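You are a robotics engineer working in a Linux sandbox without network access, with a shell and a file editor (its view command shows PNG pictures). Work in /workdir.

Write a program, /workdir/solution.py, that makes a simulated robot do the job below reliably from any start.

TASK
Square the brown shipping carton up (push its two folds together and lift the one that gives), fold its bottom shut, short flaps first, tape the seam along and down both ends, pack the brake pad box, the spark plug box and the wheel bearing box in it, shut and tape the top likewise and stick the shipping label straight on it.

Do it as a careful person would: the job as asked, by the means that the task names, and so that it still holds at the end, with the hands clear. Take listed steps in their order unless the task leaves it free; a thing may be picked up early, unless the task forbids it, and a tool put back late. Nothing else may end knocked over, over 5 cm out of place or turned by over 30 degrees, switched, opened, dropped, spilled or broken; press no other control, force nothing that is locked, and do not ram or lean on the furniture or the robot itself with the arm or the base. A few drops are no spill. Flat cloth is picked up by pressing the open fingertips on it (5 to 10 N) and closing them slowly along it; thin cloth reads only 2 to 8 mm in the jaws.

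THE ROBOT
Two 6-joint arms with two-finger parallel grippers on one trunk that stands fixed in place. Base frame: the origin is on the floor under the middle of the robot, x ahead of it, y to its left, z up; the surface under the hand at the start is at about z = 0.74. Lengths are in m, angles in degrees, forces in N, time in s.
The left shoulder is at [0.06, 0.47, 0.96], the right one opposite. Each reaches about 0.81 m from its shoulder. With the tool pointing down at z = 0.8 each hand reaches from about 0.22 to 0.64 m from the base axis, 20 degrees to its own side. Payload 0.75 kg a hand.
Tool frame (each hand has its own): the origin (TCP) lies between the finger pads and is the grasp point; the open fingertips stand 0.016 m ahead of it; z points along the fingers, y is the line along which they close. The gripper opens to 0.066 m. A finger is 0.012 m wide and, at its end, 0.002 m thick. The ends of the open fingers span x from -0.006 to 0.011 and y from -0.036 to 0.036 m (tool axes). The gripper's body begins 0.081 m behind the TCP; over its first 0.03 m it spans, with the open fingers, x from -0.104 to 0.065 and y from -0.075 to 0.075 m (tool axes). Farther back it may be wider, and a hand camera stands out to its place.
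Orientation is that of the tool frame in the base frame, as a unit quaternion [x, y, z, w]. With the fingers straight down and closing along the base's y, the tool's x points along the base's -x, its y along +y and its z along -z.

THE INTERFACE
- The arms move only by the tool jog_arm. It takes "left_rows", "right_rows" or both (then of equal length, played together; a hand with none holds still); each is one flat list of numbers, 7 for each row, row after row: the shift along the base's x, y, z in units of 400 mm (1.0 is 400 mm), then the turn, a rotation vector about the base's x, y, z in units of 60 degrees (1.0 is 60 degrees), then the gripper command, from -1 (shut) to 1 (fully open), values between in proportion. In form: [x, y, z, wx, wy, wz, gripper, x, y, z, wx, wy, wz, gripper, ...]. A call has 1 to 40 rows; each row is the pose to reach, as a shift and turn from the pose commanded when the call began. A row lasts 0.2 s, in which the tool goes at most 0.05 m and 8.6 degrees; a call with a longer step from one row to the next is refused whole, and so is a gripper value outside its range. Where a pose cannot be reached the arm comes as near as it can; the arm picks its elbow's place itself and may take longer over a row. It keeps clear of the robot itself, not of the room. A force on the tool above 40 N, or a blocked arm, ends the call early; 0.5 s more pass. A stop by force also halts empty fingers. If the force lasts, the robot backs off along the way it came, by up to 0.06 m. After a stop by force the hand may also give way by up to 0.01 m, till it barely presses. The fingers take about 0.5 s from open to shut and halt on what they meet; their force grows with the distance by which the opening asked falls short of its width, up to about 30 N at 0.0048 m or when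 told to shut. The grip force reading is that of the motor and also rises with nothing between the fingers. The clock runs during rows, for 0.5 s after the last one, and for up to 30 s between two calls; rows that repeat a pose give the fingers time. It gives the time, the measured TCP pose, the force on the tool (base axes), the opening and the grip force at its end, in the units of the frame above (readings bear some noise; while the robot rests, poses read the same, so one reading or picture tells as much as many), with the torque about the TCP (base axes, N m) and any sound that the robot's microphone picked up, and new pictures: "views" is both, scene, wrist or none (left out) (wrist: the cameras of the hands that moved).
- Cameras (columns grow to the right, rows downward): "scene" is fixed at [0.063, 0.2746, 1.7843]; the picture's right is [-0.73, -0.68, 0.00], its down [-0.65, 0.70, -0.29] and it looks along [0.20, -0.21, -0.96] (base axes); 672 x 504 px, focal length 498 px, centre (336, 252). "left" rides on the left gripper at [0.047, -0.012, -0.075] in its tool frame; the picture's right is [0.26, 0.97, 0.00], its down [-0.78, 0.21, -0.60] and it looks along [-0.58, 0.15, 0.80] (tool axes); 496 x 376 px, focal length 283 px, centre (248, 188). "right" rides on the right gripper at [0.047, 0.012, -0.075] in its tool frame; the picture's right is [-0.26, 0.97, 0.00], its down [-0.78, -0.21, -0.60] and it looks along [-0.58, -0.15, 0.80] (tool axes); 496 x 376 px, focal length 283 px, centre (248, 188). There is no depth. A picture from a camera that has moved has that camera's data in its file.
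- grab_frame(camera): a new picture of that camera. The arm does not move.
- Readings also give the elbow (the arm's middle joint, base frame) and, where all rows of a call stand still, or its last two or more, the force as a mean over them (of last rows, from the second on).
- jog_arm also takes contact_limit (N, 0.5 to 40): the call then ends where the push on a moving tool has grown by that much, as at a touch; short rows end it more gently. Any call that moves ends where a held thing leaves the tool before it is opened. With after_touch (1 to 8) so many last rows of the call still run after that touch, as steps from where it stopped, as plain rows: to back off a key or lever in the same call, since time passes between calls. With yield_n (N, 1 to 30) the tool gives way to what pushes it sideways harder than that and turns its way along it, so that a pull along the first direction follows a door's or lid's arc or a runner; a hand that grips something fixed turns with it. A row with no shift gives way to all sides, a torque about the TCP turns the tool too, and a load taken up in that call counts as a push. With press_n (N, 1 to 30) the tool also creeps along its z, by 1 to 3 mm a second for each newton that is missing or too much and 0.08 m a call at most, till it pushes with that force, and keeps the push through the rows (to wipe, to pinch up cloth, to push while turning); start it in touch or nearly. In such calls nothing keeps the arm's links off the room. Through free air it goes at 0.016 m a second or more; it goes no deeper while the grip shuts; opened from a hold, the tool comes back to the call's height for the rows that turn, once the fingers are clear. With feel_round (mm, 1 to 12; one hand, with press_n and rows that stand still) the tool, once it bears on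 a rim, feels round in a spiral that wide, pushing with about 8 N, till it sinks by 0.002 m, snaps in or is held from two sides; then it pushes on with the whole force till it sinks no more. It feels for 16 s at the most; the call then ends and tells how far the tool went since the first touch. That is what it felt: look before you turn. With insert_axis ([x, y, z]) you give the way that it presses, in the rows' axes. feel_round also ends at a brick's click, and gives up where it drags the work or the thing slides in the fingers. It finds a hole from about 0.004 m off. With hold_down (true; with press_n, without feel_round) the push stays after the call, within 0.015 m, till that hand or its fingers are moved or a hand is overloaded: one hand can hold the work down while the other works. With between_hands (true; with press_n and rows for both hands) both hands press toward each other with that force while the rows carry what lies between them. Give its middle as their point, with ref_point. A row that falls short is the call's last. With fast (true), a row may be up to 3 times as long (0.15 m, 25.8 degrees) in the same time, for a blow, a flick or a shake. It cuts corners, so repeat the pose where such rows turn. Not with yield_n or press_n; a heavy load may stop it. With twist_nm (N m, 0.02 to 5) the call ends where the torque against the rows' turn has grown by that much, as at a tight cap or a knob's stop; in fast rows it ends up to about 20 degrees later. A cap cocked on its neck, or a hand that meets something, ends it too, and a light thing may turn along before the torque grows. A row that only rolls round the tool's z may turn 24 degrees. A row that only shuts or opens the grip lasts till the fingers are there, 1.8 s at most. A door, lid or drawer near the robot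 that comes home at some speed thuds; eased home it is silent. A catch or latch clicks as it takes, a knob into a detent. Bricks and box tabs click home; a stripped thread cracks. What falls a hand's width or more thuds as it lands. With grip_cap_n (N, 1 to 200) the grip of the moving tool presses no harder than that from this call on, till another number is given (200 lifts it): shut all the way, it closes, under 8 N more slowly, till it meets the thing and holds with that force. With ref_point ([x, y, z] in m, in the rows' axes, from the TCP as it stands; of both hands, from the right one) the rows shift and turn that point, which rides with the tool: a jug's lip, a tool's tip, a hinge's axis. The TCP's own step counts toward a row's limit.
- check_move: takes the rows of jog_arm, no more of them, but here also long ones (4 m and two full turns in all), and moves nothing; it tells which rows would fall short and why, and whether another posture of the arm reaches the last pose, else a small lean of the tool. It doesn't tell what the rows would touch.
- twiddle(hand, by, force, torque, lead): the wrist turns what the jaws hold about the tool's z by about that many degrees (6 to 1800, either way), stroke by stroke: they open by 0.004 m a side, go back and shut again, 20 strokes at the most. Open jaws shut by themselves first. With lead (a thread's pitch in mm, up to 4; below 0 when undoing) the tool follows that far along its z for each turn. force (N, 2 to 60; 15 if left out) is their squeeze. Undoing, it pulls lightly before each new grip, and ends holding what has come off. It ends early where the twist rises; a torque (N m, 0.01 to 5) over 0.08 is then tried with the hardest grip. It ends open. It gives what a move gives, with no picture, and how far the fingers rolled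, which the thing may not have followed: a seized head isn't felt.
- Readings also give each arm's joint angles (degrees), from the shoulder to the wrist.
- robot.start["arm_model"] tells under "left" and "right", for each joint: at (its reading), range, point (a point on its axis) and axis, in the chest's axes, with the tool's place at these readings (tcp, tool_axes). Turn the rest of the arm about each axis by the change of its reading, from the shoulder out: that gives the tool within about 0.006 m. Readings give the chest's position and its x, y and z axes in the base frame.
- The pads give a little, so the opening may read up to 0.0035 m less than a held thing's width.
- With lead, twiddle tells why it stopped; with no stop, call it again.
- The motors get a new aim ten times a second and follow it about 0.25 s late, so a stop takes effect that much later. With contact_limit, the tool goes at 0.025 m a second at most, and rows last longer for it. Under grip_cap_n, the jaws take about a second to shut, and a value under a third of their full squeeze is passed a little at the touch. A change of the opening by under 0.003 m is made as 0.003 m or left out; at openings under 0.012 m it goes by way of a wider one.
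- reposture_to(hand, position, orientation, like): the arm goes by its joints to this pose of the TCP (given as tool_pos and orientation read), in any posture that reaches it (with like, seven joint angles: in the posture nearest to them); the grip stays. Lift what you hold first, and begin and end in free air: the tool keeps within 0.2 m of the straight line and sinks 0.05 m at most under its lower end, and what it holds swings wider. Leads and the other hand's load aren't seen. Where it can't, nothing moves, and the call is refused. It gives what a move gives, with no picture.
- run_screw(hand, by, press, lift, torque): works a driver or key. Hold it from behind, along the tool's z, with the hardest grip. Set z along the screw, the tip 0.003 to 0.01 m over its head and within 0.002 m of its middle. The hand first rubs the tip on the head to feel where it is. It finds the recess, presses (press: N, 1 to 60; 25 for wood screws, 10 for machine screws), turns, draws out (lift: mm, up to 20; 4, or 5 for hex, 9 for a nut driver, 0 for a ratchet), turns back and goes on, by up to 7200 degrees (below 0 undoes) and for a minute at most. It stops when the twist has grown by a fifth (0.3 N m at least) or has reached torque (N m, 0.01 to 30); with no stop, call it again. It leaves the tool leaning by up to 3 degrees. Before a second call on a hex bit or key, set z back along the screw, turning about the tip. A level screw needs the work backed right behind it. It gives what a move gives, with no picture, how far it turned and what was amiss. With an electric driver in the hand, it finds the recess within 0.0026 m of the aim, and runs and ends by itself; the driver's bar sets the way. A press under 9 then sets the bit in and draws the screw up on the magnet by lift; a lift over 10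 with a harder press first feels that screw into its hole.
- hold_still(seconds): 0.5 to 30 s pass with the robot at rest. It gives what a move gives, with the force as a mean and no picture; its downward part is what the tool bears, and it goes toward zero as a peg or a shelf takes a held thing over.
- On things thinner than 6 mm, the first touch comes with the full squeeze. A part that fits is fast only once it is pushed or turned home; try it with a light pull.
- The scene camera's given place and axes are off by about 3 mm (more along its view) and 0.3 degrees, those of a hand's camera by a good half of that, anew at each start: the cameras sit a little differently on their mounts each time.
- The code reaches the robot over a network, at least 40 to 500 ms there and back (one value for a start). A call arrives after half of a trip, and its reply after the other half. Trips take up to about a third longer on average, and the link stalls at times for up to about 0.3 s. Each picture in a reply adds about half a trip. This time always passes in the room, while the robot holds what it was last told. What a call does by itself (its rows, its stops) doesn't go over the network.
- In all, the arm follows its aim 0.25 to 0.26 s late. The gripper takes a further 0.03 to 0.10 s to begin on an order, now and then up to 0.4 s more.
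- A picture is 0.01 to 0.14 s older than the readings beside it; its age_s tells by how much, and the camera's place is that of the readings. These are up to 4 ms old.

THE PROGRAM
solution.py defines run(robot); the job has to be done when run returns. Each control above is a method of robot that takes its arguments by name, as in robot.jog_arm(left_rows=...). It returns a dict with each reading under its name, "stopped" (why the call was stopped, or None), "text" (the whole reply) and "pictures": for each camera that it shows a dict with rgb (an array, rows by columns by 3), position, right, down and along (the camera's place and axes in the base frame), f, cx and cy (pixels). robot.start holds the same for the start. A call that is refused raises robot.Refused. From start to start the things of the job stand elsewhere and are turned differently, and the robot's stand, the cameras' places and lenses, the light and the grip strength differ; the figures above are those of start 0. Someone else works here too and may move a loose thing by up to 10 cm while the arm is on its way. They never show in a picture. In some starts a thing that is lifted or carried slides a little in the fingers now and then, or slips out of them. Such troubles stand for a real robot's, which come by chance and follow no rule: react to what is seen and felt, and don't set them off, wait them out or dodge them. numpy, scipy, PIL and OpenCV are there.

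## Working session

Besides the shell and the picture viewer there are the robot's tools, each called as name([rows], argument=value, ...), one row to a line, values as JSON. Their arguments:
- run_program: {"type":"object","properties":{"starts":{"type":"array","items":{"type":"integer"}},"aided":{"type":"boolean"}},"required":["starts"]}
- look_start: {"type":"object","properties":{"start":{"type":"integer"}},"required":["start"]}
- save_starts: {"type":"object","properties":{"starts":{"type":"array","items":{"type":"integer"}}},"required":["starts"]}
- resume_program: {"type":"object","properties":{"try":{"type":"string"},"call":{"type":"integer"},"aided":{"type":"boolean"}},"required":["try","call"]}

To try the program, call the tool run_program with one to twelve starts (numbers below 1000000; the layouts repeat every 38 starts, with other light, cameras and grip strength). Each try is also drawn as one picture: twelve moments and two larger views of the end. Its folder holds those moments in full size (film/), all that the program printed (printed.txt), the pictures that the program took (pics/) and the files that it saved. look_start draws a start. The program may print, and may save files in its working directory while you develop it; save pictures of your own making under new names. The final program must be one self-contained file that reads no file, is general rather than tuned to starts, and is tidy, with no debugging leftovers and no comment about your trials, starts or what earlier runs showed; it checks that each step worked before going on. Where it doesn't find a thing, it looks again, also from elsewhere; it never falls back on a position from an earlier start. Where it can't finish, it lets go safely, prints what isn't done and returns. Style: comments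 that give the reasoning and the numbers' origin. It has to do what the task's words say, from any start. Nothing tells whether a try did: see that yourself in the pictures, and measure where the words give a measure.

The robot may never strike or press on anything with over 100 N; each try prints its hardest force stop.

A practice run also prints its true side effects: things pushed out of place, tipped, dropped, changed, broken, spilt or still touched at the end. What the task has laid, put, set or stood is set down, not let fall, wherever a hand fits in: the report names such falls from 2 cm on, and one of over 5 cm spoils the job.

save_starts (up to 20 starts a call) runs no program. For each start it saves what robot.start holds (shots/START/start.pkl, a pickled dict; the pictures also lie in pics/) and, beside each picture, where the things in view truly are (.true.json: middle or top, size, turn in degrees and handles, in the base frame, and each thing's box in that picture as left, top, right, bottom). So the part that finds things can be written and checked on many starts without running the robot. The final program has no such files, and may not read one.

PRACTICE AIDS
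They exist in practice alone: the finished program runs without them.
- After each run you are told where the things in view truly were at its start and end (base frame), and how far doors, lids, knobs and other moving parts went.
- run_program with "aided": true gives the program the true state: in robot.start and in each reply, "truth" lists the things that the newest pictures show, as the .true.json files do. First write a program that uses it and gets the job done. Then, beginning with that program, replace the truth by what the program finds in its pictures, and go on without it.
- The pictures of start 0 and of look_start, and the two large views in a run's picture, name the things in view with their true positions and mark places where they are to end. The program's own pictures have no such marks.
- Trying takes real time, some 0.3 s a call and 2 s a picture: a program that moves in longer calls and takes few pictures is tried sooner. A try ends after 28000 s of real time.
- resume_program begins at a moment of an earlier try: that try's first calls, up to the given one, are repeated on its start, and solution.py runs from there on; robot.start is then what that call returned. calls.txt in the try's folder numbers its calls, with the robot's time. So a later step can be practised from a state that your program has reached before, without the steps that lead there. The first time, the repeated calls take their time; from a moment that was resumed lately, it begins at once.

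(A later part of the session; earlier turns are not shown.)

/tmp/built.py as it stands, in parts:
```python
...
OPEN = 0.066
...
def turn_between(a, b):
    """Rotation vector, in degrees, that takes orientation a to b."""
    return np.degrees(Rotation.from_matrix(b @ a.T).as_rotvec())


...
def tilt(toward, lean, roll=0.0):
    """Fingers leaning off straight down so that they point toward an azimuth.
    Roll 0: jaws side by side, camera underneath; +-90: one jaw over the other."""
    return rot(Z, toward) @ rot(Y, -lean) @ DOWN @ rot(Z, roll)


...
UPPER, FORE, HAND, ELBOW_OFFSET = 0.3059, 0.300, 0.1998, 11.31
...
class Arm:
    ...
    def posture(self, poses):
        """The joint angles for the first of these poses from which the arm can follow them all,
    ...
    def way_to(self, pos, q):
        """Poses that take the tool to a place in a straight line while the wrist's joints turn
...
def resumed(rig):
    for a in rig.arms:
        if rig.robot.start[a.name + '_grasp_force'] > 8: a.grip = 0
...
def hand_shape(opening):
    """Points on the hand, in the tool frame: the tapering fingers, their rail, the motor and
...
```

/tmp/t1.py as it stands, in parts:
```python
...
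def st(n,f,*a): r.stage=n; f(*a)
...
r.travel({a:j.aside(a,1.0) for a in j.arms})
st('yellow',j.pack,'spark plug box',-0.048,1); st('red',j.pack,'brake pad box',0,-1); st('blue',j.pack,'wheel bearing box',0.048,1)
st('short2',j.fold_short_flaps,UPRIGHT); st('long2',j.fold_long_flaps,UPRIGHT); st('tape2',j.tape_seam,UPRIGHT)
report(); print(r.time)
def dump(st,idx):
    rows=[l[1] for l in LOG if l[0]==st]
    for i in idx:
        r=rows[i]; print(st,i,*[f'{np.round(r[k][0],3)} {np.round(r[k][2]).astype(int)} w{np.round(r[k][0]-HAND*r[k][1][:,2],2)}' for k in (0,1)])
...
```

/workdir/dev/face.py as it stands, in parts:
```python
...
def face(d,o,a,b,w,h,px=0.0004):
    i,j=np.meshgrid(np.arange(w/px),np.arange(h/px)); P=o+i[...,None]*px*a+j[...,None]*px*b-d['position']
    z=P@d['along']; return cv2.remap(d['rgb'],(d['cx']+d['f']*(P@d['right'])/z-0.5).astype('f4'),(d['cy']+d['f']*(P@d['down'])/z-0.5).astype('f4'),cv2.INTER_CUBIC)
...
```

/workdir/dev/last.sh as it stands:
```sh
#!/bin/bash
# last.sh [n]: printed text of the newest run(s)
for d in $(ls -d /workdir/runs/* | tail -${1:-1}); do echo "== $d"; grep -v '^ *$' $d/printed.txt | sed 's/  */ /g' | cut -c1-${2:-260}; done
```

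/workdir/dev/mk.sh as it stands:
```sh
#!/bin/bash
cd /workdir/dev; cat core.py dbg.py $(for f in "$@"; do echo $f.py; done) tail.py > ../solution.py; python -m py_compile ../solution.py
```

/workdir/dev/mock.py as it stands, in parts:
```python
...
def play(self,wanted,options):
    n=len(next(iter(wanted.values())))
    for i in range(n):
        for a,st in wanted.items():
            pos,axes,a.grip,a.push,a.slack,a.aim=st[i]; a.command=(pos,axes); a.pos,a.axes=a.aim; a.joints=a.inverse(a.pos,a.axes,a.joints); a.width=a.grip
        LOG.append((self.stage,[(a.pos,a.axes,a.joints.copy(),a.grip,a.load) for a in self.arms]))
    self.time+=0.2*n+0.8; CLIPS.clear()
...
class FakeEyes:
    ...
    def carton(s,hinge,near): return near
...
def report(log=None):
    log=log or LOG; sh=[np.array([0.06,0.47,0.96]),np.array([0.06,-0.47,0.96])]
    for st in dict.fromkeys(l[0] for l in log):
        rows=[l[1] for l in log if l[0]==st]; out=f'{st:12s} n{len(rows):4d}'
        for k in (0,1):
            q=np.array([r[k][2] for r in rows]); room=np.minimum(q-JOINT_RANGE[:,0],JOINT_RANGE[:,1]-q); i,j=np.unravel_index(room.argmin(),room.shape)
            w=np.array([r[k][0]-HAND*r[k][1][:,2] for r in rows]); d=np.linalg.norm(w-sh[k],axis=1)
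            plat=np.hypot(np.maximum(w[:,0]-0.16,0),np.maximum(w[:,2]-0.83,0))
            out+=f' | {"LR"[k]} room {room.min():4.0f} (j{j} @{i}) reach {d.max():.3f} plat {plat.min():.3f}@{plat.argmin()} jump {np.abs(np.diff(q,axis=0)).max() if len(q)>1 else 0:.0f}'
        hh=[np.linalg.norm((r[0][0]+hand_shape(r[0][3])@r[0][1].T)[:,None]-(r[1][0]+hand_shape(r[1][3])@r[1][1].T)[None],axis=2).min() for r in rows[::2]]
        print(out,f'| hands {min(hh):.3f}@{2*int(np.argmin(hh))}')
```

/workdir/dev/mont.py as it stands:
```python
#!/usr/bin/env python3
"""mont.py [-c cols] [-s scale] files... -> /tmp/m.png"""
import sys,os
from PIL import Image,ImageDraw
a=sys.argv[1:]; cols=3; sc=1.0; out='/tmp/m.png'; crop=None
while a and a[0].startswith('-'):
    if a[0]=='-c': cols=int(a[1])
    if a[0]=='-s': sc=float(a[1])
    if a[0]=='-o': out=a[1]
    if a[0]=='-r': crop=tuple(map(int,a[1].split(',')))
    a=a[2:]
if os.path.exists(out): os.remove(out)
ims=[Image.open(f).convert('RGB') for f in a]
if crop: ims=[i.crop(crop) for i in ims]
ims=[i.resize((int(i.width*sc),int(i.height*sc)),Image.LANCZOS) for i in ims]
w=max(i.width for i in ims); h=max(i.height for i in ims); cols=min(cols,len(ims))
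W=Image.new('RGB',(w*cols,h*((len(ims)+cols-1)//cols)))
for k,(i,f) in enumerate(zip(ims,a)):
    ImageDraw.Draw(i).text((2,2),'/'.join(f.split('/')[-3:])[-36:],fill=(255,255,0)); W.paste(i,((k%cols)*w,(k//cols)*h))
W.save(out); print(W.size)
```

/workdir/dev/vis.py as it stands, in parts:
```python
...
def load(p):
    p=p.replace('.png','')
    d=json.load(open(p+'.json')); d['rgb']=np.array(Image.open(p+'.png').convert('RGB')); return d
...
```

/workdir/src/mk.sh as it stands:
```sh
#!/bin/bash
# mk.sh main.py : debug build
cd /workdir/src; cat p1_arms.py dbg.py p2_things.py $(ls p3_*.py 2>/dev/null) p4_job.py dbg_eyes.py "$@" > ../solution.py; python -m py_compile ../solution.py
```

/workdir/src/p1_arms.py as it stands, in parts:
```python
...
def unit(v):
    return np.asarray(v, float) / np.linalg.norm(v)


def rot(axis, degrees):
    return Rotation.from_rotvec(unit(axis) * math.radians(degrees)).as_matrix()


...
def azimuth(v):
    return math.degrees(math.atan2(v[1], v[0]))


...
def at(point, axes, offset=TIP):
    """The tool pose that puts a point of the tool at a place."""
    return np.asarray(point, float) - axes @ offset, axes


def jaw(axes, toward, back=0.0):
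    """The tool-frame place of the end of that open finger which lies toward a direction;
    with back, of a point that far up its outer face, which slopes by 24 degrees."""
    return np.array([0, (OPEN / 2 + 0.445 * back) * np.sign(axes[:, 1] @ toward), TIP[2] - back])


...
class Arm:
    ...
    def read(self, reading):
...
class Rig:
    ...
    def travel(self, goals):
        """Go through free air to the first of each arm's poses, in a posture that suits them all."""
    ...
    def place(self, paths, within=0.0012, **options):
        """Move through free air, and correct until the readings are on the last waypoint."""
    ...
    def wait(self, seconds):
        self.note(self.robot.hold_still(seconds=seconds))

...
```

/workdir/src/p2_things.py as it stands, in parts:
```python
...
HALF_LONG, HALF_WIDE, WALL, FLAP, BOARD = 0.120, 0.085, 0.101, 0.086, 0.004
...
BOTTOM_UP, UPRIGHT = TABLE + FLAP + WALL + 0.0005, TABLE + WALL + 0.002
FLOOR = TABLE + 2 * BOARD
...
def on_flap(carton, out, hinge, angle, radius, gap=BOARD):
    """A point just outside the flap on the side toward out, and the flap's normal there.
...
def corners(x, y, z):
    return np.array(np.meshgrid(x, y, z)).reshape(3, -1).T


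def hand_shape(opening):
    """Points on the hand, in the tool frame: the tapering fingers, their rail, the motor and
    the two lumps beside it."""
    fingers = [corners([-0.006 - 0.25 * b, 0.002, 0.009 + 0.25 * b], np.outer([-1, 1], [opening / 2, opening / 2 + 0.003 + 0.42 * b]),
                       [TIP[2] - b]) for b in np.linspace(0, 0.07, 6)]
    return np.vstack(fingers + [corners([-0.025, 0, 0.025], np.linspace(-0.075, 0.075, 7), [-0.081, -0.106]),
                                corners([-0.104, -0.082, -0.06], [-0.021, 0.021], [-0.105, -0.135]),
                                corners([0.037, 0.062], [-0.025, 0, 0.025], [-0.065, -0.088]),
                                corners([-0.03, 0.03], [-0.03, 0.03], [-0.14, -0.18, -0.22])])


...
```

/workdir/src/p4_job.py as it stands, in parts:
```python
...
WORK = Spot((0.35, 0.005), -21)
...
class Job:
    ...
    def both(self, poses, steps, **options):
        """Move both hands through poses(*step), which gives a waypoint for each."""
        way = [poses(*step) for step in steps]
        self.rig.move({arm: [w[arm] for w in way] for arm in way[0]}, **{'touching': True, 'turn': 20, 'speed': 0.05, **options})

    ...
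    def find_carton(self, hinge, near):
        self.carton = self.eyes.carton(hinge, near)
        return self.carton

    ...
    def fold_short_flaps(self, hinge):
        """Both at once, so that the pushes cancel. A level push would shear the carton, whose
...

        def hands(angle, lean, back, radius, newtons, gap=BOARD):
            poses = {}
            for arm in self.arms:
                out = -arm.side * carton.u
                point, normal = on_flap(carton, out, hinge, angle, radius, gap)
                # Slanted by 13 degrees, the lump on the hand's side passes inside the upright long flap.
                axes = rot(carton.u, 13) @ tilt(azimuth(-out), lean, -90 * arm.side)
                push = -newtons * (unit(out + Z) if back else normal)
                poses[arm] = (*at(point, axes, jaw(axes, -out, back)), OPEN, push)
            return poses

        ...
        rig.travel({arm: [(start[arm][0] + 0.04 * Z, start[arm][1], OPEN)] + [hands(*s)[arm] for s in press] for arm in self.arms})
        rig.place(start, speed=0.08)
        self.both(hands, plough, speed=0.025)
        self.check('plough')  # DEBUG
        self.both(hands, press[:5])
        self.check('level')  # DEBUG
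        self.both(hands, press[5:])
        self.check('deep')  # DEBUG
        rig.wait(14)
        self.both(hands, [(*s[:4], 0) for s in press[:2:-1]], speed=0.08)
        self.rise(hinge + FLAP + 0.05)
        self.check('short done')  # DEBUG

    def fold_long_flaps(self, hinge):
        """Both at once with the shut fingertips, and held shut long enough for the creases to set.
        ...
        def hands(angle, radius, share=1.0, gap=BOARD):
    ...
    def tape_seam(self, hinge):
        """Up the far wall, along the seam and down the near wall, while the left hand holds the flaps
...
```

```bash
cd /workdir; cat > /tmp/main.py <<'E'
@guarded
def run(robot):
    j=Job(robot); rig=j.rig
    rng=np.random.default_rng(0); out=[]
    for n in range(260):
        arm=j.arms[n%2]
        for _ in range(100):
            y=rng.uniform(-0.15,0.35)*arm.side; z=rng.uniform(0.76,0.93)
            axes=tilt(rng.uniform(-110,30)*arm.side,rng.choice([0,15,30,45,65,85]),rng.choice([0,90,-90,180]))
            a,b=np.array([0.42,y,z]),np.array([0.1,y,z])
            q,room=arm.posture([(a,axes),((a+b)/2,axes),(b+0.08*X,axes)])
            if room>5 and np.linalg.norm(a-HAND*axes[:,2]-arm.shoulder)<0.58: break
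        way=arm.way_to(a,q); way=way[len(way)%3::3][-8:]+[(a,axes)]
        xs=np.arange(0.42,0.09,-0.012); poses=way+[(np.array([x,y,z]),axes) for x in xs]
        rows=[float(v) for p,A in poses for v in (*(p-arm.command[0])/0.4,*turn_between(arm.command[1],A)/60,1)]
        try: r=robot.check_move(**{arm.name+'_rows':rows})
        except robot.Refused as e: print('ref',str(e)[:100]); continue
        if n<3: print(r)
        out.append((arm.name,len(way),poses,q,r['text']))
    pickle.dump(out,open('probe.pkl','wb'))
E
src/mk.sh /tmp/main.py
```

```text
(no output)
```

resume_program(try="057_start14", call=260, aided=true)

```text
start 14: the program ran to its end; ended at 503 s after 260 calls; force stops 0; side effects: none; picture: runs/061_start14/film.png
truly, at the start (base frame, m): brown shipping carton middle [0.408, 0.105, 0.742], turned -90.0 degrees; brake pad box middle [0.298, 0.289, 0.755], turned -132.0 degrees; brown shipping carton inside top [0.363, 0.105, 0.828], turned -90.0 degrees; spark plug box middle [0.37, 0.435, 0.752], turned 118.0 degrees; wheel bearing box middle [0.273, -0.29, 0.752], turned -84.0 degrees; shipping label middle [0.493, 0.355, 0.815], turned -90.0 degrees; brown shipping carton back bottom flap middle [0.314, -0.065, 0.752], turned to 0.0 degrees (shut 90.0, open 0.0); label feeder middle [0.519, 0.355, 0.777], turned -90.0 degrees; brown shipping carton back wall middle [0.408, -0.065, 0.752], turned to 178.0 degrees (shut 90.0, open 0.0); brown shipping carton front bottom flap middle [0.314, 0.105, 0.742], turned to 0.0 degrees (shut 90.0, open 0.0); brown shipping carton left bottom flap middle [0.318, 0.14, 0.749], turned to 0.0 degrees (shut 90.0, open 0.0); brown shipping carton left wall middle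 [0.408, 0.14, 0.749], turned to 2.0 degrees (shut 90.0, open 0.0); brown shipping carton back top flap middle [0.502, -0.065, 0.752], turned to 0.0 degrees (shut 90.0, open 0.0); brown shipping carton front top flap middle [0.502, 0.105, 0.742], turned to 0.0 degrees (shut 90.0, open 0.0); brown shipping carton left top flap middle [0.498, 0.14, 0.749], turned to 0.0 degrees (shut 90.0, open 0.0); red tape gun middle [0.432, -0.331, 0.769], turned 10.0 degrees
truly, at the end (base frame, m): brown shipping carton middle [0.33, -0.076, 0.792], turned 155.0 degrees; brake pad box middle [0.298, 0.289, 0.755], turned -132.0 degrees; brown shipping carton inside top [0.367, 0.003, 0.748], turned 155.0 degrees; spark plug box middle [0.37, 0.435, 0.752], turned 118.0 degrees; wheel bearing box middle [0.273, -0.29, 0.752], turned -84.0 degrees; shipping label middle [0.493, 0.355, 0.815], turned -90.0 degrees; red tape gun middle [0.433, -0.318, 0.769], turned 11.0 degrees; brown shipping carton front top flap middle [0.331, -0.075, 0.886], turned to 1.3 degrees (shut 90.0, open 0.0); brown shipping carton back top flap middle [0.398, 0.084, 0.886], turned to 0.7 degrees (shut 90.0, open 0.0); label feeder middle [0.519, 0.355, 0.777], turned -90.0 degrees; brown shipping carton right top flap middle [0.253, 0.055, 0.882], turned to -0.0 degrees (shut 90.0, open 0.0); brown shipping carton back wall middle [0.398, 0.084, 0.792], turned to 92.2 degrees (shut 90.0, open 0.0); brown shipping carton right wall middle [0.254, 0.056, 0.792], turned to 87.8 degrees (shut 90.0, open 0.0); brown shipping carton left top flap middle [0.474, -0.046, 0.882], turned to 1.3 degrees (shut 90.0, open 0.0); brown shipping carton right bottom flap middle [0.293, 0.039, 0.746], turned to 90.0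 degrees (shut 90.0, open 0.0); brown shipping carton left wall middle [0.475, -0.047, 0.792], turned to 87.8 degrees (shut 90.0, open 0.0)
truly, parts that move: brown shipping carton back bottom flap turns from 90 (shut) to 0 (open) degrees: 0 at the start, 0 to 0 on the way, 0 at the end; brown shipping carton back wall turns from 90 (shut) to 0 (open) degrees: 178 at the start, 92.2 to 178 on the way, 92.2 at the end; brown shipping carton front bottom flap turns from 90 (shut) to 0 (open) degrees: 0 at the start, 0 to 0 on the way, 0 at the end; brown shipping carton left bottom flap turns from 90 (shut) to 0 (open) degrees: 0 at the start, 0 to 0 on the way, 0 at the end; brown shipping carton left wall turns from 90 (shut) to 0 (open) degrees: 2 at the start, 2 to 87.8 on the way, 87.8 at the end; brown shipping carton back top flap turns from 90 (shut) to 0 (open) degrees: 0 at the start, 0 to 0.7 on the way, 0.7 at the end; brown shipping carton front top flap turns from 90 (shut) to 0 (open) degrees: 0 at the start, 0 to 1.3 on the way, 1.3 at the end; brown shipping carton left top flap turns from 90 (shut) to 0 (open) degrees: 0 at the start, 0 to 1.3 on the way, 1.3 at the end
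```

```bash
cd /workdir; dev/last.sh 1 700 | head -8; ls runs/061_start14
```

```text
== /workdir/runs/061_start14
{'stopped': None, 'text': "left hand would fall short: row 25, 26, 27, 28, 29, 30, 31, 32, 33, 34, 35, 36 (row 25: the arm would meet the robot's body; short by 0.011 m and 0.0 degrees; no clear posture reaches the last pose from here)", 'left hand would fall short': "row 25, 26, 27, 28, 29, 30, 31, 32, 33, 34, 35, 36 (row 25: the arm would meet the robot's body; short by 0.011 m and 0.0 degrees; no clear posture reaches the last pose from here)", 'truth': [{'name': 'brown shipping carton', 'centre': [0.33, -0.076, 0.792], 'size': [0.24, 0.101, 0.004], 'yaw': 155.0, 'tilt': 90, 'foot_top_z': [0.742, 0.843]}, {'name': 'brake pad box', 'centre': [0.298, 0.289, 0.755], 'size': [0.082, 0.052, 0.
{'stopped': None, 'text': 'every row is in reach', 'every row is in reach': '', 'truth': [{'name': 'brown shipping carton', 'centre': [0.33, -0.076, 0.792], 'size': [0.24, 0.101, 0.004], 'yaw': 155.0, 'tilt': 90, 'foot_top_z': [0.742, 0.843]}, {'name': 'brake pad box', 'centre': [0.298, 0.289, 0.755], 'size': [0.082, 0.052, 0.03], 'yaw': -132.0, 'tilt': 0, 'foot_top_z': [0.74, 0.77]}, {'name': 'brown shipping carton inside', 'top': [0.367, 0.003, 0.748], 'size': [0.228, 0.158], 'yaw': 155.0}, {'name': 'spark plug box', 'centre': [0.37, 0.435, 0.752], 'size': [0.088, 0.044, 0.024], 'yaw': 118.0, 'tilt': 0, 'foot_top_z': [0.74, 0.764]}, {'name': 'wheel bearing box', 'centre': [0.273, -0.29, 0.
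{'stopped': None, 'text': 'every row is in reach', 'every row is in reach': '', 'truth': [{'name': 'brown shipping carton', 'centre': [0.33, -0.076, 0.792], 'size': [0.24, 0.101, 0.004], 'yaw': 155.0, 'tilt': 90, 'foot_top_z': [0.742, 0.843]}, {'name': 'brake pad box', 'centre': [0.298, 0.289, 0.755], 'size': [0.082, 0.052, 0.03], 'yaw': -132.0, 'tilt': 0, 'foot_top_z': [0.74, 0.77]}, {'name': 'brown shipping carton inside', 'top': [0.367, 0.003, 0.748], 'size': [0.228, 0.158], 'yaw': 155.0}, {'name': 'spark plug box', 'centre': [0.37, 0.435, 0.752], 'size': [0.088, 0.044, 0.024], 'yaw': 118.0, 'tilt': 0, 'foot_top_z': [0.74, 0.764]}, {'name': 'wheel bearing box', 'centre': [0.273, -0.29, 0.
calls.txt
film
film.png
printed.txt
probe.pkl
solution.py
```

```bash
cd /workdir; cat > /tmp/t2.py <<'E'
import sys; sys.path.insert(0,'/workdir/dev')
from mock import *
D=pickle.load(open('/workdir/runs/061_start14/probe.pkl','rb')); hit=[]; free=[]
for name,n,poses,q,text in D:
    m=re.search(r'\(row (\d+): ([^;]*); short by ([\d.]+) m and ([\d.]+)',text)
    if not m: free.append((name,poses[-1])); continue
    r=int(m[1])-1
    if 'body' in m[2] and r>n: hit.append((name,poses[r][0]+float(m[3])*X,poses[r][1]))
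print(len(D),len(hit),len(free))
rows=[]
for name,p,A in hit:
    lean=math.degrees(math.acos(-A[2,2])); w=p-HAND*A[:,2]; H=p+hand_shape(OPEN)@A.T
    d=np.hypot(np.maximum(H[:,0]-0.16,0),np.maximum(H[:,2]-0.83,0)); k=d.argmin()
    rows.append((round(lean),name[0],p.round(3),w.round(3),round(d.min(),3),hand_shape(OPEN)[k].round(3),H[k].round(3)))
for r in sorted(rows,key=lambda r:(r[0],r[2][2]))[::3]: print(*r)
pickle.dump((hit,free),open('/workdir/dev/probe.pkl','wb'))
E
python /tmp/t2.py
```

```text
260 155 68
0 r [ 0.251 -0.21   0.763] [ 0.251 -0.21   0.963] 0.02 [-0.025  0.075 -0.081] [ 0.174 -0.19   0.844]
0 l [0.225 0.306 0.786] [0.225 0.306 0.986] 0.021 [ 0.062  0.025 -0.065] [0.158 0.313 0.851]
0 r [ 0.238 -0.198  0.793] [ 0.238 -0.198  0.993] 0.015 [ 0.023  0.06  -0.041] [ 0.174 -0.192  0.834]
0 l [0.201 0.28  0.802] [0.201 0.28  1.002] 0.021 [ 0.02  -0.054 -0.027] [0.181 0.227 0.829]
0 l [0.203 0.085 0.815] [0.203 0.085 1.015] 0.023 [-0.016  0.054 -0.027] [0.18  0.034 0.842]
0 l [0.227 0.108 0.827] [0.227 0.108 1.027] 0.021 [ 0.016 -0.048 -0.013] [0.179 0.124 0.84 ]
0 l [0.222 0.279 0.838] [0.222 0.279 1.038] 0.021 [0.012 0.042 0.001] [0.18  0.268 0.836]
0 r [ 0.125 -0.347  0.893] [ 0.125 -0.347  1.093] 0.047 [-0.006 -0.033  0.016] [ 0.105 -0.374  0.877]
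15 r [0.255 0.037 0.766] [ 0.25  -0.015  0.959] 0.018 [-0.025 -0.075 -0.081] [ 0.176 -0.001  0.837]
15 l [0.231 0.289 0.775] [0.18  0.298 0.968] 0.019 [-0.104 -0.021 -0.105] [0.11  0.333 0.849]
15 l [0.258 0.225 0.788] [0.208 0.237 0.981] 0.017 [-0.025 -0.075 -0.081] [0.161 0.222 0.847]
15 l [0.221 0.114 0.799] [0.169 0.115 0.991] 0.015 [ 0.062 -0.025 -0.065] [0.144 0.091 0.845]
15 r [ 0.216 -0.015  0.819] [0.169 0.006 1.012] 0.014 [ 0.02  -0.054 -0.027] [ 0.17  -0.054  0.84 ]
15 l [0.217 0.261 0.828] [0.198 0.309 1.021] 0.022 [-0.016 -0.054 -0.027] [0.18  0.309 0.839]
15 r [ 0.185 -0.139  0.851] [ 0.135 -0.153  1.044] 0.014 [-0.006 -0.036  0.016] [ 0.173 -0.104  0.835]
15 r [ 0.132 -0.341  0.889] [ 0.086 -0.364  1.082] 0.034 [-0.006  0.036  0.016] [ 0.102 -0.349  0.864]
30 l [0.3   0.254 0.764] [0.246 0.338 0.937] 0.02 [-0.104 -0.021 -0.105] [0.174 0.257 0.844]
30 r [ 0.235 -0.172  0.796] [ 0.238 -0.272  0.969] 0.011 [ 0.027  0.065 -0.055] [ 0.171 -0.224  0.83 ]
30 l [0.227 0.316 0.815] [0.128 0.302 0.988] 0.023 [-0.024 -0.065 -0.055] [0.171 0.374 0.85 ]
30 r [ 0.234 -0.318  0.827] [ 0.18  -0.403  1.   ] 0.015 [-0.024  0.065 -0.055] [ 0.169 -0.377  0.842]
30 l [0.231 0.344 0.831] [0.221 0.443 1.004] 0.021 [-0.016  0.054 -0.027] [0.175 0.366 0.845]
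30 l [ 0.198 -0.068  0.852] [ 0.107 -0.026  1.025] 0.018 [ 0.012 -0.042  0.001] [ 0.171 -0.101  0.844]
30 r [ 0.199 -0.255  0.855] [ 0.164 -0.349  1.028] 0.014 [ 0.016 -0.048 -0.013] [ 0.167 -0.294  0.842]
30 r [ 0.177 -0.266  0.871] [ 0.151 -0.363  1.044] 0.024 [-0.006 -0.033  0.016] [ 0.146 -0.255  0.854]
45 r [ 0.257 -0.106  0.764] [ 0.25  -0.247  0.905] 0.017 [-0.025 -0.075 -0.106] [ 0.177 -0.195  0.821]
45 l [0.283 0.315 0.771] [0.143 0.295 0.913] 0.015 [ 0.062  0.025 -0.088] [0.175 0.325 0.79 ]
45 r [ 0.328 -0.011  0.786] [0.204 0.057 0.928] 0.01 [-0.104  0.021 -0.135] [0.17  0.052 0.808]
45 l [0.286 0.01  0.792] [0.15  0.048 0.933] 0.017 [ 0.062 -0.025 -0.088] [0.177 0.015 0.81 ]
45 l [0.201 0.052 0.794] [0.219 0.192 0.935] 0.0 [ 0.062  0.025 -0.065] [0.148 0.123 0.822]
45 r [ 0.3   -0.281  0.806] [ 0.164 -0.319  0.947] 0.01 [-0.025  0.075 -0.106] [ 0.17  -0.292  0.828]
45 l [0.303 0.204 0.814] [0.166 0.169 0.955] 0.014 [ 0.025 -0.075 -0.106] [0.173 0.196 0.836]
45 l [0.284 0.008 0.824] [0.177 0.1   0.965] 0.019 [-0.025 -0.075 -0.106] [0.171 0.073 0.846]
45 l [0.335 0.272 0.832] [0.209 0.207 0.973] 0.028 [-0.104 -0.021 -0.135] [0.175 0.213 0.854]
45 l [0.213 0.259 0.867] [0.084 0.201 1.008] 0.014 [ 0.016 -0.048 -0.013] [0.168 0.256 0.842]
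45 r [ 0.228 -0.308  0.888] [ 0.184 -0.442  1.029] 0.056 [-0.006 -0.036  0.016] [ 0.196 -0.29   0.873]
65 l [0.366 0.163 0.773] [0.185 0.17  0.858] 0.009 [ 0.03 -0.03 -0.22] [0.153 0.142 0.839]
65 r [ 0.276 -0.09   0.793] [ 0.221 -0.263  0.878] 0.012 [ 0.025  0.075 -0.106] [ 0.172 -0.169  0.816]
65 l [0.273 0.222 0.806] [0.241 0.4   0.89 ] 0.02 [-0.025  0.075 -0.106] [0.18  0.314 0.828]
65 l [0.287 0.234 0.816] [0.109 0.202 0.9  ] 0.012 [ 0.025  0.075 -0.106] [0.169 0.289 0.838]
65 l [ 0.257 -0.088  0.823] [0.215 0.089 0.908] 0.007 [ 0.025 -0.075 -0.081] [ 0.165 -0.023  0.835]
65 l [0.301 0.141 0.832] [0.129 0.196 0.917] 0.012 [ 0.025  0.075 -0.106] [0.172 0.156 0.809]
65 l [ 0.278 -0.046  0.836] [0.133 0.062 0.921] 0.018 [ 0.062 -0.025 -0.088] [ 0.178 -0.003  0.817]
65 l [0.183 0.213 0.856] [0.215 0.391 0.94 ] 0.014 [-0.006  0.033  0.016] [0.148 0.207 0.844]
65 r [ 0.283 -0.03   0.858] [ 0.137 -0.137  0.943] 0.007 [ 0.025 -0.075 -0.106] [ 0.165 -0.086  0.835]
65 l [0.217 0.279 0.866] [0.194 0.459 0.95 ] 0.019 [ 0.025  0.075 -0.081] [0.179 0.38  0.832]
65 r [ 0.219 -0.31   0.913] [ 0.038 -0.302  0.998] 0.047 [-0.02  -0.06  -0.041] [ 0.156 -0.328  0.877]
85 r [ 0.263 -0.213  0.808] [ 0.24  -0.411  0.825] 0.016 [-0.025 -0.075 -0.106] [ 0.176 -0.311  0.792]
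85 l [0.399 0.303 0.831] [0.2   0.31  0.848] 0.016 [-0.03  0.03 -0.22] [0.176 0.281 0.82 ]
85 l [0.388 0.132 0.842] [0.197 0.078 0.86 ] 0.007 [ 0.03  0.03 -0.22] [0.166 0.101 0.832]
85 l [ 0.235 -0.096  0.856] [0.258 0.101 0.874] 0.013 [ 0.025 -0.075 -0.081] [ 0.17  -0.006  0.838]
85 l [ 0.237 -0.111  0.871] [0.174 0.078 0.888] 0.018 [ 0.025  0.075 -0.106] [ 0.178 -0.012  0.805]
85 l [ 0.241 -0.145  0.893] [0.13  0.02  0.911] 0.012 [ 0.062 -0.025 -0.088] [ 0.168 -0.082  0.839]
```

```bash
cd /workdir
python - <<'E'
p='/workdir/src/p1_arms.py'; s=open(p).read()
s=s.replace('def jaw(axes, toward, back=0.0):','def jaw(axes, toward, back=0.0, opening=OPEN):').replace("(OPEN / 2 + 0.445 * back)","(opening / 2 + 0.445 * back)")
open(p,'w').write(s)
p='/workdir/src/p2_things.py'; s=open(p).read()
s=s.replace("corners([-0.03, 0.03], [-0.03, 0.03], [-0.14, -0.18, -0.22])","corners([-0.032, 0.032], [-0.032, 0.032], [-0.14, -0.18, -0.225])")
open(p,'w').write(s)
p='/workdir/src/p4_job.py'; s=open(p).read()
a=s.index("        def hands(angle, lean, back, radius, newtons, gap=BOARD):"); b=s.index("        rig.wait(14)")
s=s[:a]+'''        def hands(angle, lean, back=0.0, newtons=4, gap=BOARD):
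            """With back, the flap's edge lies that far up the finger; else the tip is on its face.
            The hands' rails pass each other only if the jaws are open or the hands lean outward."""
            poses, opening = {}, OPEN * (angle < 55)
            for arm in self.arms:
                out = -arm.side * carton.u
                point, normal = on_flap(carton, out, hinge, angle, FLAP if back else 0.055, gap)
                # Slanted by 13 degrees, the lump on the hand's side passes inside the upright long flap.
                axes = rot(carton.u, 13) @ tilt(azimuth(-out), lean, -90 * arm.side)
                push = -newtons * (unit(out + Z) if back else normal)
                poses[arm] = (*at(point, axes, jaw(axes, -out, back, opening)), opening, push)
            return poses

        plough = [(0, -12, 0.010, 0), (5, -12, 0.014, 3), (15, -12, 0.020, 3), (25, -12, 0.025, 3), (36, -12, 0, 3)]
        press = [(55, 12), (72, 16), (90, 17), (106, 16), (122, 14), (138, 9), (153, 2)]
        start = hands(0, -12, 0.01, 0, 0.014)
        rig.travel({arm: [(start[arm][0] + 0.04 * Z, start[arm][1], OPEN)] + [hands(*s)[arm] for s in press] for arm in self.arms})
        rig.place(start, speed=0.08)
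        self.both(hands, plough, speed=0.025)
        self.check('plough')  # DEBUG
        self.both(hands, press[:1], turn=10)
        self.check('shut')  # DEBUG
        self.both(hands, press[1:])
        self.check('deep')  # DEBUG
'''+s[b:]
s=s.replace("self.both(hands, [(*s[:4], 0) for s in press[:2:-1]], speed=0.08)","self.both(hands, [(*s, 0, 0) for s in press[-2:0:-1]], speed=0.08)")
open(p,'w').write(s)
p='/workdir/dev/mock.py'; s=open(p).read()
s=s.replace("a.grip,a.load) for a","a.grip,a.load,a.command) for a").replace("            plat=np.hypot(np.maximum(w[:,0]-0.16,0),np.maximum(w[:,2]-0.83,0))","            H=np.array([r[k][5][0]+hand_shape(r[k][3])@r[k][5][1].T for r in rows]); plat=np.hypot(np.maximum(H[...,0]-0.16,0),np.maximum(H[...,2]-0.83,0)).min(1)")
open(p,'w').write(s)
s=open('/tmp/t1.py').read(); s=s[:s.index('def dump')].replace("st('yellow',j.pack,'spark plug box',-0.048,1); st('red',j.pack,'brake pad box',0,-1); st('blue',j.pack,'wheel bearing box',0.048,1)","st('red',j.pack,'brake pad box',-1,FLOOR); st('yellow',j.pack,'spark plug box',1,FLOOR); st('blue',j.pack,'wheel bearing box',1,FLOOR+0.024)"); open('/tmp/t1.py','w').write(s)
E
python /tmp/t1.py | tail -12; grep grab runs/060_start14/calls.txt | tail -5
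cat > /tmp/main.py <<'E'
@guarded
def run(robot):
    j=Job(robot); rig=j.rig; resumed(rig); j.carton=WORK
    j.find_carton(UPRIGHT,WORK); j.fold_short_flaps(UPRIGHT)
    j.find_carton(UPRIGHT,WORK); j.fold_long_flaps(UPRIGHT)
    j.find_carton(UPRIGHT,WORK); j.tape_seam(UPRIGHT)
    j.find_carton(UPRIGHT,WORK)
E
src/mk.sh /tmp/main.py
cat > dev/lst.sh <<'E'
#!/bin/bash
/workdir/dev/last.sh ${1:-1} 400 | sed "s/ q \[[^]]*\]//g; s/ tilt 90//; s/ at \[[^]]*\]//g; s/\[ /[/g; s/'//g" | grep -v '^ *[~^]*$' | cut -c1-${2:-200}
E
chmod +x dev/lst.sh
```

```text
short        n  68 | L room   33 (j4 @0) reach 0.535 plat 0.200@55 jump 5 | R room   15 (j4 @0) reach 0.591 plat 0.170@55 jump 5 | hands 0.041@54
yaw          n  58 | L room   42 (j4 @18) reach 0.526 plat 0.265@18 jump 3 | R room   18 (j4 @57) reach 0.572 plat 0.183@23 jump 6 | hands 0.052@0
long         n  67 | L room   44 (j4 @0) reach 0.440 plat 0.171@51 jump 8 | R room   21 (j4 @0) reach 0.567 plat 0.157@51 jump 9 | hands 0.036@52
tape         n 440 | L room   44 (j4 @363) reach 0.475 plat 0.118@144 jump 23 | R room   11 (j5 @91) reach 0.592 plat 0.068@432 jump 37 | hands 0.039@242
flip         n 190 | L room   17 (j5 @143) reach 0.448 plat 0.132@96 jump 7 | R room    6 (j5 @54) reach 0.330 plat 0.030@150 jump 8 | hands 0.175@64
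red          n 127 | L room   21 (j1 @81) reach 0.563 plat 0.066@22 jump 6 | R room   53 (j2 @0) reach 0.330 plat 0.199@0 jump 0 | hands 0.239@100
yellow       n 157 | L room    4 (j4 @117) reach 0.615 plat 0.130@97 jump 12 | R room   53 (j2 @0) reach 0.330 plat 0.199@0 jump 0 | hands 0.214@112
blue         n 119 | L room   53 (j2 @0) reach 0.330 plat 0.197@0 jump 0 | R room   25 (j1 @72) reach 0.554 plat 0.047@17 jump 7 | hands 0.228@90
short2       n  91 | L room   25 (j4 @37) reach 0.540 plat 0.052@76 jump 4 | R room   22 (j1 @74) reach 0.588 plat 0.202@0 jump 6 | hands 0.040@78
long2        n  87 | L room   38 (j5 @0) reach 0.527 plat 0.112@71 jump 12 | R room   28 (j1 @0) reach 0.582 plat 0.100@71 jump 16 | hands 0.031@4
tape2        n 440 | L room   43 (j1 @137) reach 0.436 plat 0.064@139 jump 51 | R room   13 (j3 @426) reach 0.555 plat 0.040@290 jump 37 | hands 0.038@236
568.9999999999995
318 558.8 s grab_frame
322 570.5 s grab_frame
323 570.8 s grab_frame
330 585.8 s grab_frame
332 588.8 s grab_frame
```

resume_program(try="060_start14", call=321, aided=true)

```text
start 14: the program ran to its end; ended at 788 s after 112 calls; force stops 0; side effects: none; picture: runs/062_start14/film.png
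truly, at the start (base frame, m): brown shipping carton middle [0.408, 0.105, 0.742], turned -90.0 degrees; brake pad box middle [0.298, 0.289, 0.755], turned -132.0 degrees; brown shipping carton inside top [0.363, 0.105, 0.828], turned -90.0 degrees; spark plug box middle [0.37, 0.435, 0.752], turned 118.0 degrees; wheel bearing box middle [0.273, -0.29, 0.752], turned -84.0 degrees; shipping label middle [0.493, 0.355, 0.815], turned -90.0 degrees; brown shipping carton back bottom flap middle [0.314, -0.065, 0.752], turned to 0.0 degrees (shut 90.0, open 0.0); label feeder middle [0.519, 0.355, 0.777], turned -90.0 degrees; brown shipping carton back wall middle [0.408, -0.065, 0.752], turned to 178.0 degrees (shut 90.0, open 0.0); brown shipping carton front bottom flap middle [0.314, 0.105, 0.742], turned to 0.0 degrees (shut 90.0, open 0.0); brown shipping carton left bottom flap middle [0.318, 0.14, 0.749], turned to 0.0 degrees (shut 90.0, open 0.0); brown shipping carton left wall middle [0.408, 0.14, 0.749], turned to 2.0 degrees (shut 90.0, open 0.0); brown shipping carton back top flap middle [0.502, -0.065, 0.752], turned to 0.0 degrees (shut 90.0, open 0.0); brown shipping carton front top flap middle [0.502, 0.105, 0.742], turned to 0.0 degrees (shut 90.0, open 0.0); brown shipping carton left top flap middle [0.498, 0.14, 0.749], turned to 0.0 degrees (shut 90.0, open 0.0); red tape gun middle [0.432, -0.331, 0.769], turned 10.0 degrees
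truly, at the end (base frame, m): brown shipping carton middle [0.342, -0.087, 0.792], turned 155.0 degrees; shipping label middle [0.493, 0.355, 0.815], turned -90.0 degrees; red tape gun middle [0.444, -0.306, 0.769], turned 12.0 degrees; brown shipping carton front top flap middle [0.36, -0.048, 0.843], turned to 90.3 degrees (shut 90.0, open 0.0); label feeder middle [0.519, 0.355, 0.777], turned -90.0 degrees; brown shipping carton left top flap middle [0.447, -0.041, 0.836], turned to 94.3 degrees (shut 90.0, open 0.0); brown shipping carton left wall middle [0.486, -0.058, 0.792], turned to 87.8 degrees (shut 90.0, open 0.0); brown shipping carton right top flap middle [0.305, 0.028, 0.836], turned to 93.8 degrees (shut 90.0, open 0.0); brown shipping carton back wall middle [0.41, 0.073, 0.792], turned to 92.2 degrees (shut 90.0, open 0.0); brown shipping carton back top flap middle [0.392, 0.034, 0.843], turned to 90.4 degrees (shut 90.0, open 0.0); brown shipping carton right wall middle [0.266, 0.045, 0.792], turned to 87.8 degrees (shut 90.0, open 0.0)
truly, parts that move: brown shipping carton back bottom flap turns from 90 (shut) to 0 (open) degrees: 0 at the start, 0 to 90.2 on the way, 90 at the end; brown shipping carton back wall turns from 90 (shut) to 0 (open) degrees: 178 at the start, 92.2 to 178 on the way, 92.2 at the end; brown shipping carton front bottom flap turns from 90 (shut) to 0 (open) degrees: 0 at the start, 0 to 90.2 on the way, 90 at the end; brown shipping carton left bottom flap turns from 90 (shut) to 0 (open) degrees: 0 at the start, 0 to 90 on the way, 89.7 at the end; brown shipping carton left wall turns from 90 (shut) to 0 (open) degrees: 2 at the start, 2 to 87.8 on the way, 87.8 at the end; brown shipping carton back top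 flap turns from 90 (shut) to 0 (open) degrees: 0 at the start, 0 to 90.4 on the way, 90.4 at the end; brown shipping carton front top flap turns from 90 (shut) to 0 (open) degrees: 0 at the start, 0 to 90.4 on the way, 90.3 at the end; brown shipping carton left top flap turns from 90 (shut) to 0 (open) degrees: 0 at the start, 0 to 154.5 on the way, 94.3 at the end
```

```bash
cd /workdir; dev/lst.sh 1 400 | sed "s/[a-z]* bot: 90,* *//g" | cut -c1-170
```

```text
== /workdir/runs/062_start14
 t 570.4 ang 87.8 [0.33, -0.079, 0.792] yaw 155.0 {} 
carton (0.3635,0.0010,-25.0)
-- plough l lag [-3 -1 -2] F [-6 9 3] r lag [0 -3 1] F [9 7 3]
 t 584.6 ang 87.8 None yaw None tilt None {left top: 39, right top: 37} 
-- shut l lag [6 -1 6] F [-1 -5 3] r lag [-9 5 2] F [-1 -6 2]
 t 588.0 ang 87.8 [0.329, -0.08, 0.792] yaw 155.0 {left top: 53, right top: 57} 
-- deep l lag [0 2 -1] F [0 6 6] r lag [-1 3 3] F [2 6 3]
 t 591.3 ang 87.8 [0.329, -0.08, 0.792] yaw 155.0 {left top: 154, right top: 154} 
-- short done l lag [0 0 0] F [0 0 -3] r lag [0 0 0] F [-6 -5 -2]
 t 610.0 ang 87.8 [0.329, -0.08, 0.792] yaw 155.0 {left top: 94, right top: 94} 
 t 610.0 ang 87.8 [0.329, -0.08, 0.792] yaw 155.0 {left top: 94, right top: 94} 
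carton (0.3625,0.0005,-25.0)
-- (10, 0.066) l lag [-1 -2 -1] F [-3 6 2] r lag [0 1 0] F [-5 -8 1]
 t 627.6 ang 87.8 [0.329, -0.078, 0.792] yaw 155.0 {back top: 4, front top: 8, left top: 94, right top: 94} 
-- (20, 0.065) l lag [-4 -4 0] F [-2 8 2] r lag [1 2 0] F [-6 -10 3]
 t 629.0 ang 87.8 [0.329, -0.078, 0.792] yaw 155.0 {back top: 11, front top: 18, left top: 94, right top: 94} 
-- (30, 0.064) l lag [-4 -3 1] F [-2 11 2] r lag [0 1 0] F [-4 -10 5]
 t 630.3 ang 87.8 None yaw None tilt None {back top: 22, front top: 30, left top: 94, right top: 94} 
-- (42, 0.063) l lag [-1 -3 5] F [0 11 3] r lag [0 2 4] F [-4 -10 4]
 t 631.9 ang 87.8 None yaw None tilt None {back top: 38, front top: 44, left top: 94, right top: 94} 
-- (55, 0.062) l lag [0 -3 5] F [0 11 4] r lag [1 1 4] F [-4 -9 5]
 t 633.6 ang 87.8 None yaw None tilt None {back top: 54, front top: 58, left top: 94, right top: 94} 
-- (70, 0.061) l lag [1 0 1] F [3 3 6] r lag [0 2 3] F [0 -3 4]
 t 635.1 ang 87.8 None yaw None tilt None {back top: 67, front top: 72, left top: 94, right top: 94} 
-- (82, 0.06) l lag [2 2 0] F [3 1 6] r lag [0 2 3] F [-1 -2 5]
 t 636.5 ang 87.8 None yaw None tilt None {back top: 79, front top: 83, left top: 94, right top: 94} 
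-- (90, 0.06) l lag [6 4 1] F [1 1 7] r lag [2 -2 -1] F [-2 -3 7]
 t 637.6 ang 87.8 None yaw None tilt None {back top: 90, front top: 87, left top: 94, right top: 94} 
-- long done l lag [0 0 0] F [-1 0 -5] r lag [0 0 0] F [0 0 -3]
 t 656.9 ang 87.8 None yaw None tilt None {back top: 53, front top: 52, left top: 94, right top: 94} 
 t 656.9 ang 87.8 None yaw None tilt None {back top: 53, front top: 52, left top: 94, right top: 94} 
carton (0.3660,0.0000,-25.0)
-- before rol [160. 1. -42.] lag [0. 0. 0.] F [-3. -5. -5.] psi 0 [-4. 5. 3.] 5 [array([-118., -1.])] 
-- [0.136 -0.048 0. -4. ] rol [140. -0. -52.] lag [-4. 0. 4.] F [10. 8. -5.] psi 0 [-4. 5. -2.] 5 [array([-118., -1.])] rsr
REMARK 705.7 [heard: snap, rip]
-- [0.136 -0.048 0. -6. ] rol [136. 0. -47.] lag [4. -0. -1.] F [-0. -7. -5.] psi 0 [-2. 5. -2.] 7 [array([-118., -1.])] sr
-- [0.136 -0.02 0. -6. ] rol [133. -0. -27.] lag [7. 0. 7.] F [5. 1. -8.] psi -1 [-1. 5. -2.] 7 [array([-118., -1.])] r
-- [0.136 0.013 0. -6. ] rol [111. 8. 14.] lag [29. -8. -1.] F [1. 1. -6.] psi -2 [-8. 5. -4.] 15 [array([-118., -1.])] r
-- [0.111 0.01 5. -3. 8. ] rol [101. 5. 13.] lag [12. -5. -3.] F [3. 4. 7.] psi 4 [-3. 4. -4.] 7 [array([-118., -1.])] r
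-- [0.085 0.008 8. -3. 9. ] rol [77. 4. 12.] lag [10. -4. -4.] F [3. 3. 9.] psi 7 [-2. 4. -3.] 7 [array([-117., -2.])] r
-- [0.055 0.008 10. -3. 10. ] rol [46. 3. 12.] lag [11. -3. 0.] F [2. 4. 8.] psi 9 [-1. 4. -1.] 7 [array([-117., -2.])] r
-- [-0.04 0.008 30. -1. 10. ] rol [-39. -4. 4.] lag [1. 4. 8.] F [2. -4. 4.] psi 30 [4. 6. 5.] 4 [array([-117., -2.])] rrrr
-- [-0.116 0.008 47. -1. 10. ] rol [-116. -4. -4.] lag [2. 4. 8.] F [4. -5. 3.] psi 47 [2. 7. 11.] 5 [array([-118., -1.])] rrr
-- [-0.136 0. 54. 1. 2. ] rol [-131. -2. -8.] lag [-3. 2. 4.] F [5. -6. -4.] psi 53 [1. 6. 11.] 6 [array([-118., -1.])] 
-- [-0.136 -0.012 56. 6. 1. ] rol [-126. 4. -7.] lag [-8. -4. -9.] F [-1. -6. 2.] psi 57 [0. 6. 10.] 9 [array([-117., -2.])] 
-- [-0.136 -0.03 56. 8. 1. ] rol [-124. 12. -7.] lag [-2. -12. -27.] F [-11. -1. 10.] psi 58 [-1. 6. 11.] 11 [array([-117., -2.])] 
-- [-0.136 -0.05 56. 8. 1. ] rol [-129. 18. -14.] lag [5. -18. -39.] F [-14. 0. 14.] psi 59 [-3. 5. 13.] 13 [array([-117., -2.])] 
-- [-0.136 -0.07 56. 8. 1. ] rol [-137. 22. -28.] lag [13. -22. -46.] F [-17. 1. 16.] psi 60 [-5. 4. 16.] 13 [array([-117., -2.])] 
REMARK 748.6 [heard: snap, rip, snap]
-- [-0.136 -0.07 48. 6. 1. ] rol [-105. 4. -66.] lag [-19. -4. -8.] F [-5. 3. -2.] psi 49 [-3. 6. 5.] 10 [array([-110., -1.])] srs
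-- [-0.136 -0.07 40. 6. 1. ] rol [-117. 1. -73.] lag [-7. -1. -0.] F [-10. 6. -4.] psi 41 [-2. 6. 4.] 7 [array([-110., -1.])] 
-- [-0.136 -0.07 30. 6. 1. ] rol [-125. 4. -68.] lag [1. -4. -6.] F [-10. 6. -3.] psi 31 [-2. 6. 3.] 8 [array([-110., -1.])] 
-- [-0.166 -0.06 30. ] rol [-154. 0. -61.] lag [-0. -0. -2.] F [4. -7. -4.] psi 30 [1. 7. 6.] 7 [array([-110., -1.])] 
 t 787.7 ang 87.8 [0.342, -0.087, 0.792] yaw 155.0 {back top: 90, front top: 90, left top: 94, right top: 94} 
carton (0.3760,-0.0070,-25.0)
```

```bash
cd /workdir; cat dev/face.py; ls runs/062_start14/pics/*.png | sed -n '14,34p' | tr '\n' ' '; python dev/mont.py -c 4 -s 1.25 -r 210,90,450,330 $(ls runs/062_start14/pics/*.png | sed -n '17,19p;21p;25p;29p;31p;35p')
```

```text
import sys; sys.path.insert(0,'/workdir/dev')
from core import *
import json
from PIL import Image
def cam(f):
    d=json.load(open(f.replace('.png','.json'))); d={k:np.array(v) if isinstance(v,list) else v for k,v in d.items()}; d['rgb']=np.array(Image.open(f).convert('RGB')); return d
def face(d,o,a,b,w,h,px=0.0004):
    i,j=np.meshgrid(np.arange(w/px),np.arange(h/px)); P=o+i[...,None]*px*a+j[...,None]*px*b-d['position']
    z=P@d['along']; return cv2.remap(d['rgb'],(d['cx']+d['f']*(P@d['right'])/z-0.5).astype('f4'),(d['cy']+d['f']*(P@d['down'])/z-0.5).astype('f4'),cv2.INTER_CUBIC)
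if __name__=='__main__':
    d=cam(sys.argv[1]); x,y,yaw,H=map(float,sys.argv[2:6]); c=np.array([x,y,0]); u=heading(yaw); v=heading(yaw+90)
    top=face(d,c+0.14*u+0.1*v+H*Z,-v,-u,0.2,0.28); end=face(d,c-0.124*u+0.1*v+(H+0.02)*Z,-v,-Z,0.2,0.28)
    for k in range(0,11): end[50+25*k,:12+10*(k%5==0)]=(255,0,0)
    Image.fromarray(np.hstack([top,end])).save('/tmp/m.png')
runs/062_start14/pics/415_scene.png runs/062_start14/pics/419_scene.png runs/062_start14/pics/420_scene.png runs/062_start14/pics/421_scene.png runs/062_start14/pics/442_scene.png runs/062_start14/pics/444_scene.png runs/062_start14/pics/446_scene.png runs/062_start14/pics/448_scene.png runs/062_start14/pics/450_scene.png runs/062_start14/pics/452_scene.png runs/062_start14/pics/454_scene.png runs/062_start14/pics/456_scene.png runs/062_start14/pics/461_scene.png runs/062_start14/pics/463_scene.png runs/062_start14/pics/465_scene.png runs/062_start14/pics/467_scene.png runs/062_start14/pics/469_scene.png runs/062_start14/pics/471_scene.png runs/062_start14/pics/473_scene.png runs/062_start14/pics/475_scene.png runs/062_start14/pics/477_scene.png (1200, 600)
```

View /tmp/m.png

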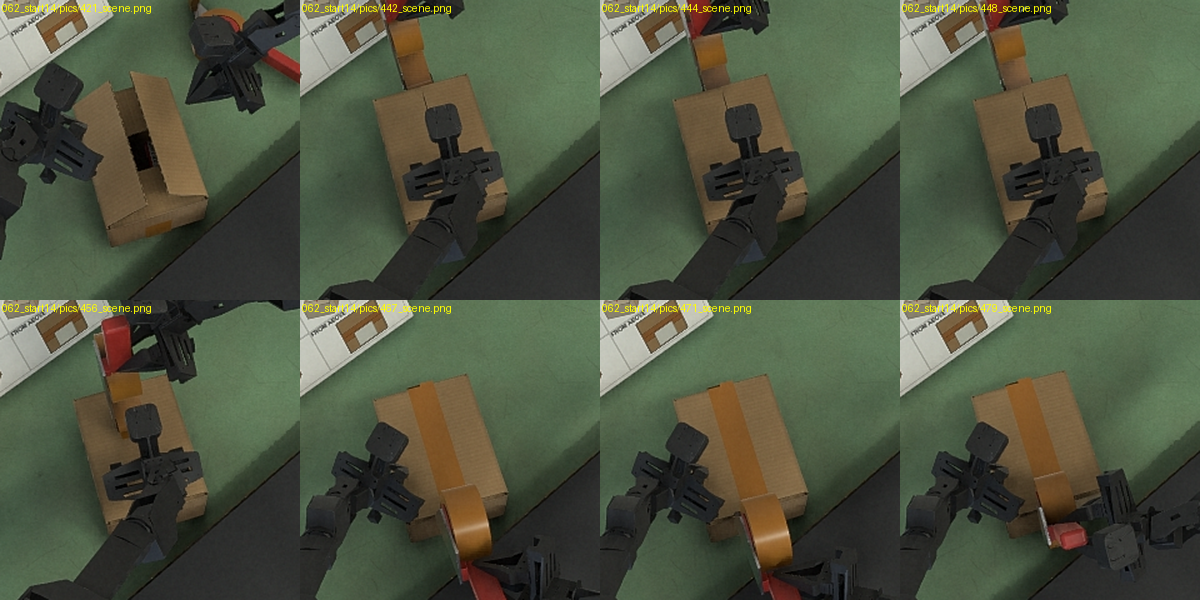

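```bash
cd /workdir; python -c "
from PIL import Image
i=Image.open('runs/062_start14/film.png'); print(i.size); w,h=i.size; i.crop((0,h-520,w,h)).save('/tmp/m.png')"
```

```text
(1280, 1000)
```

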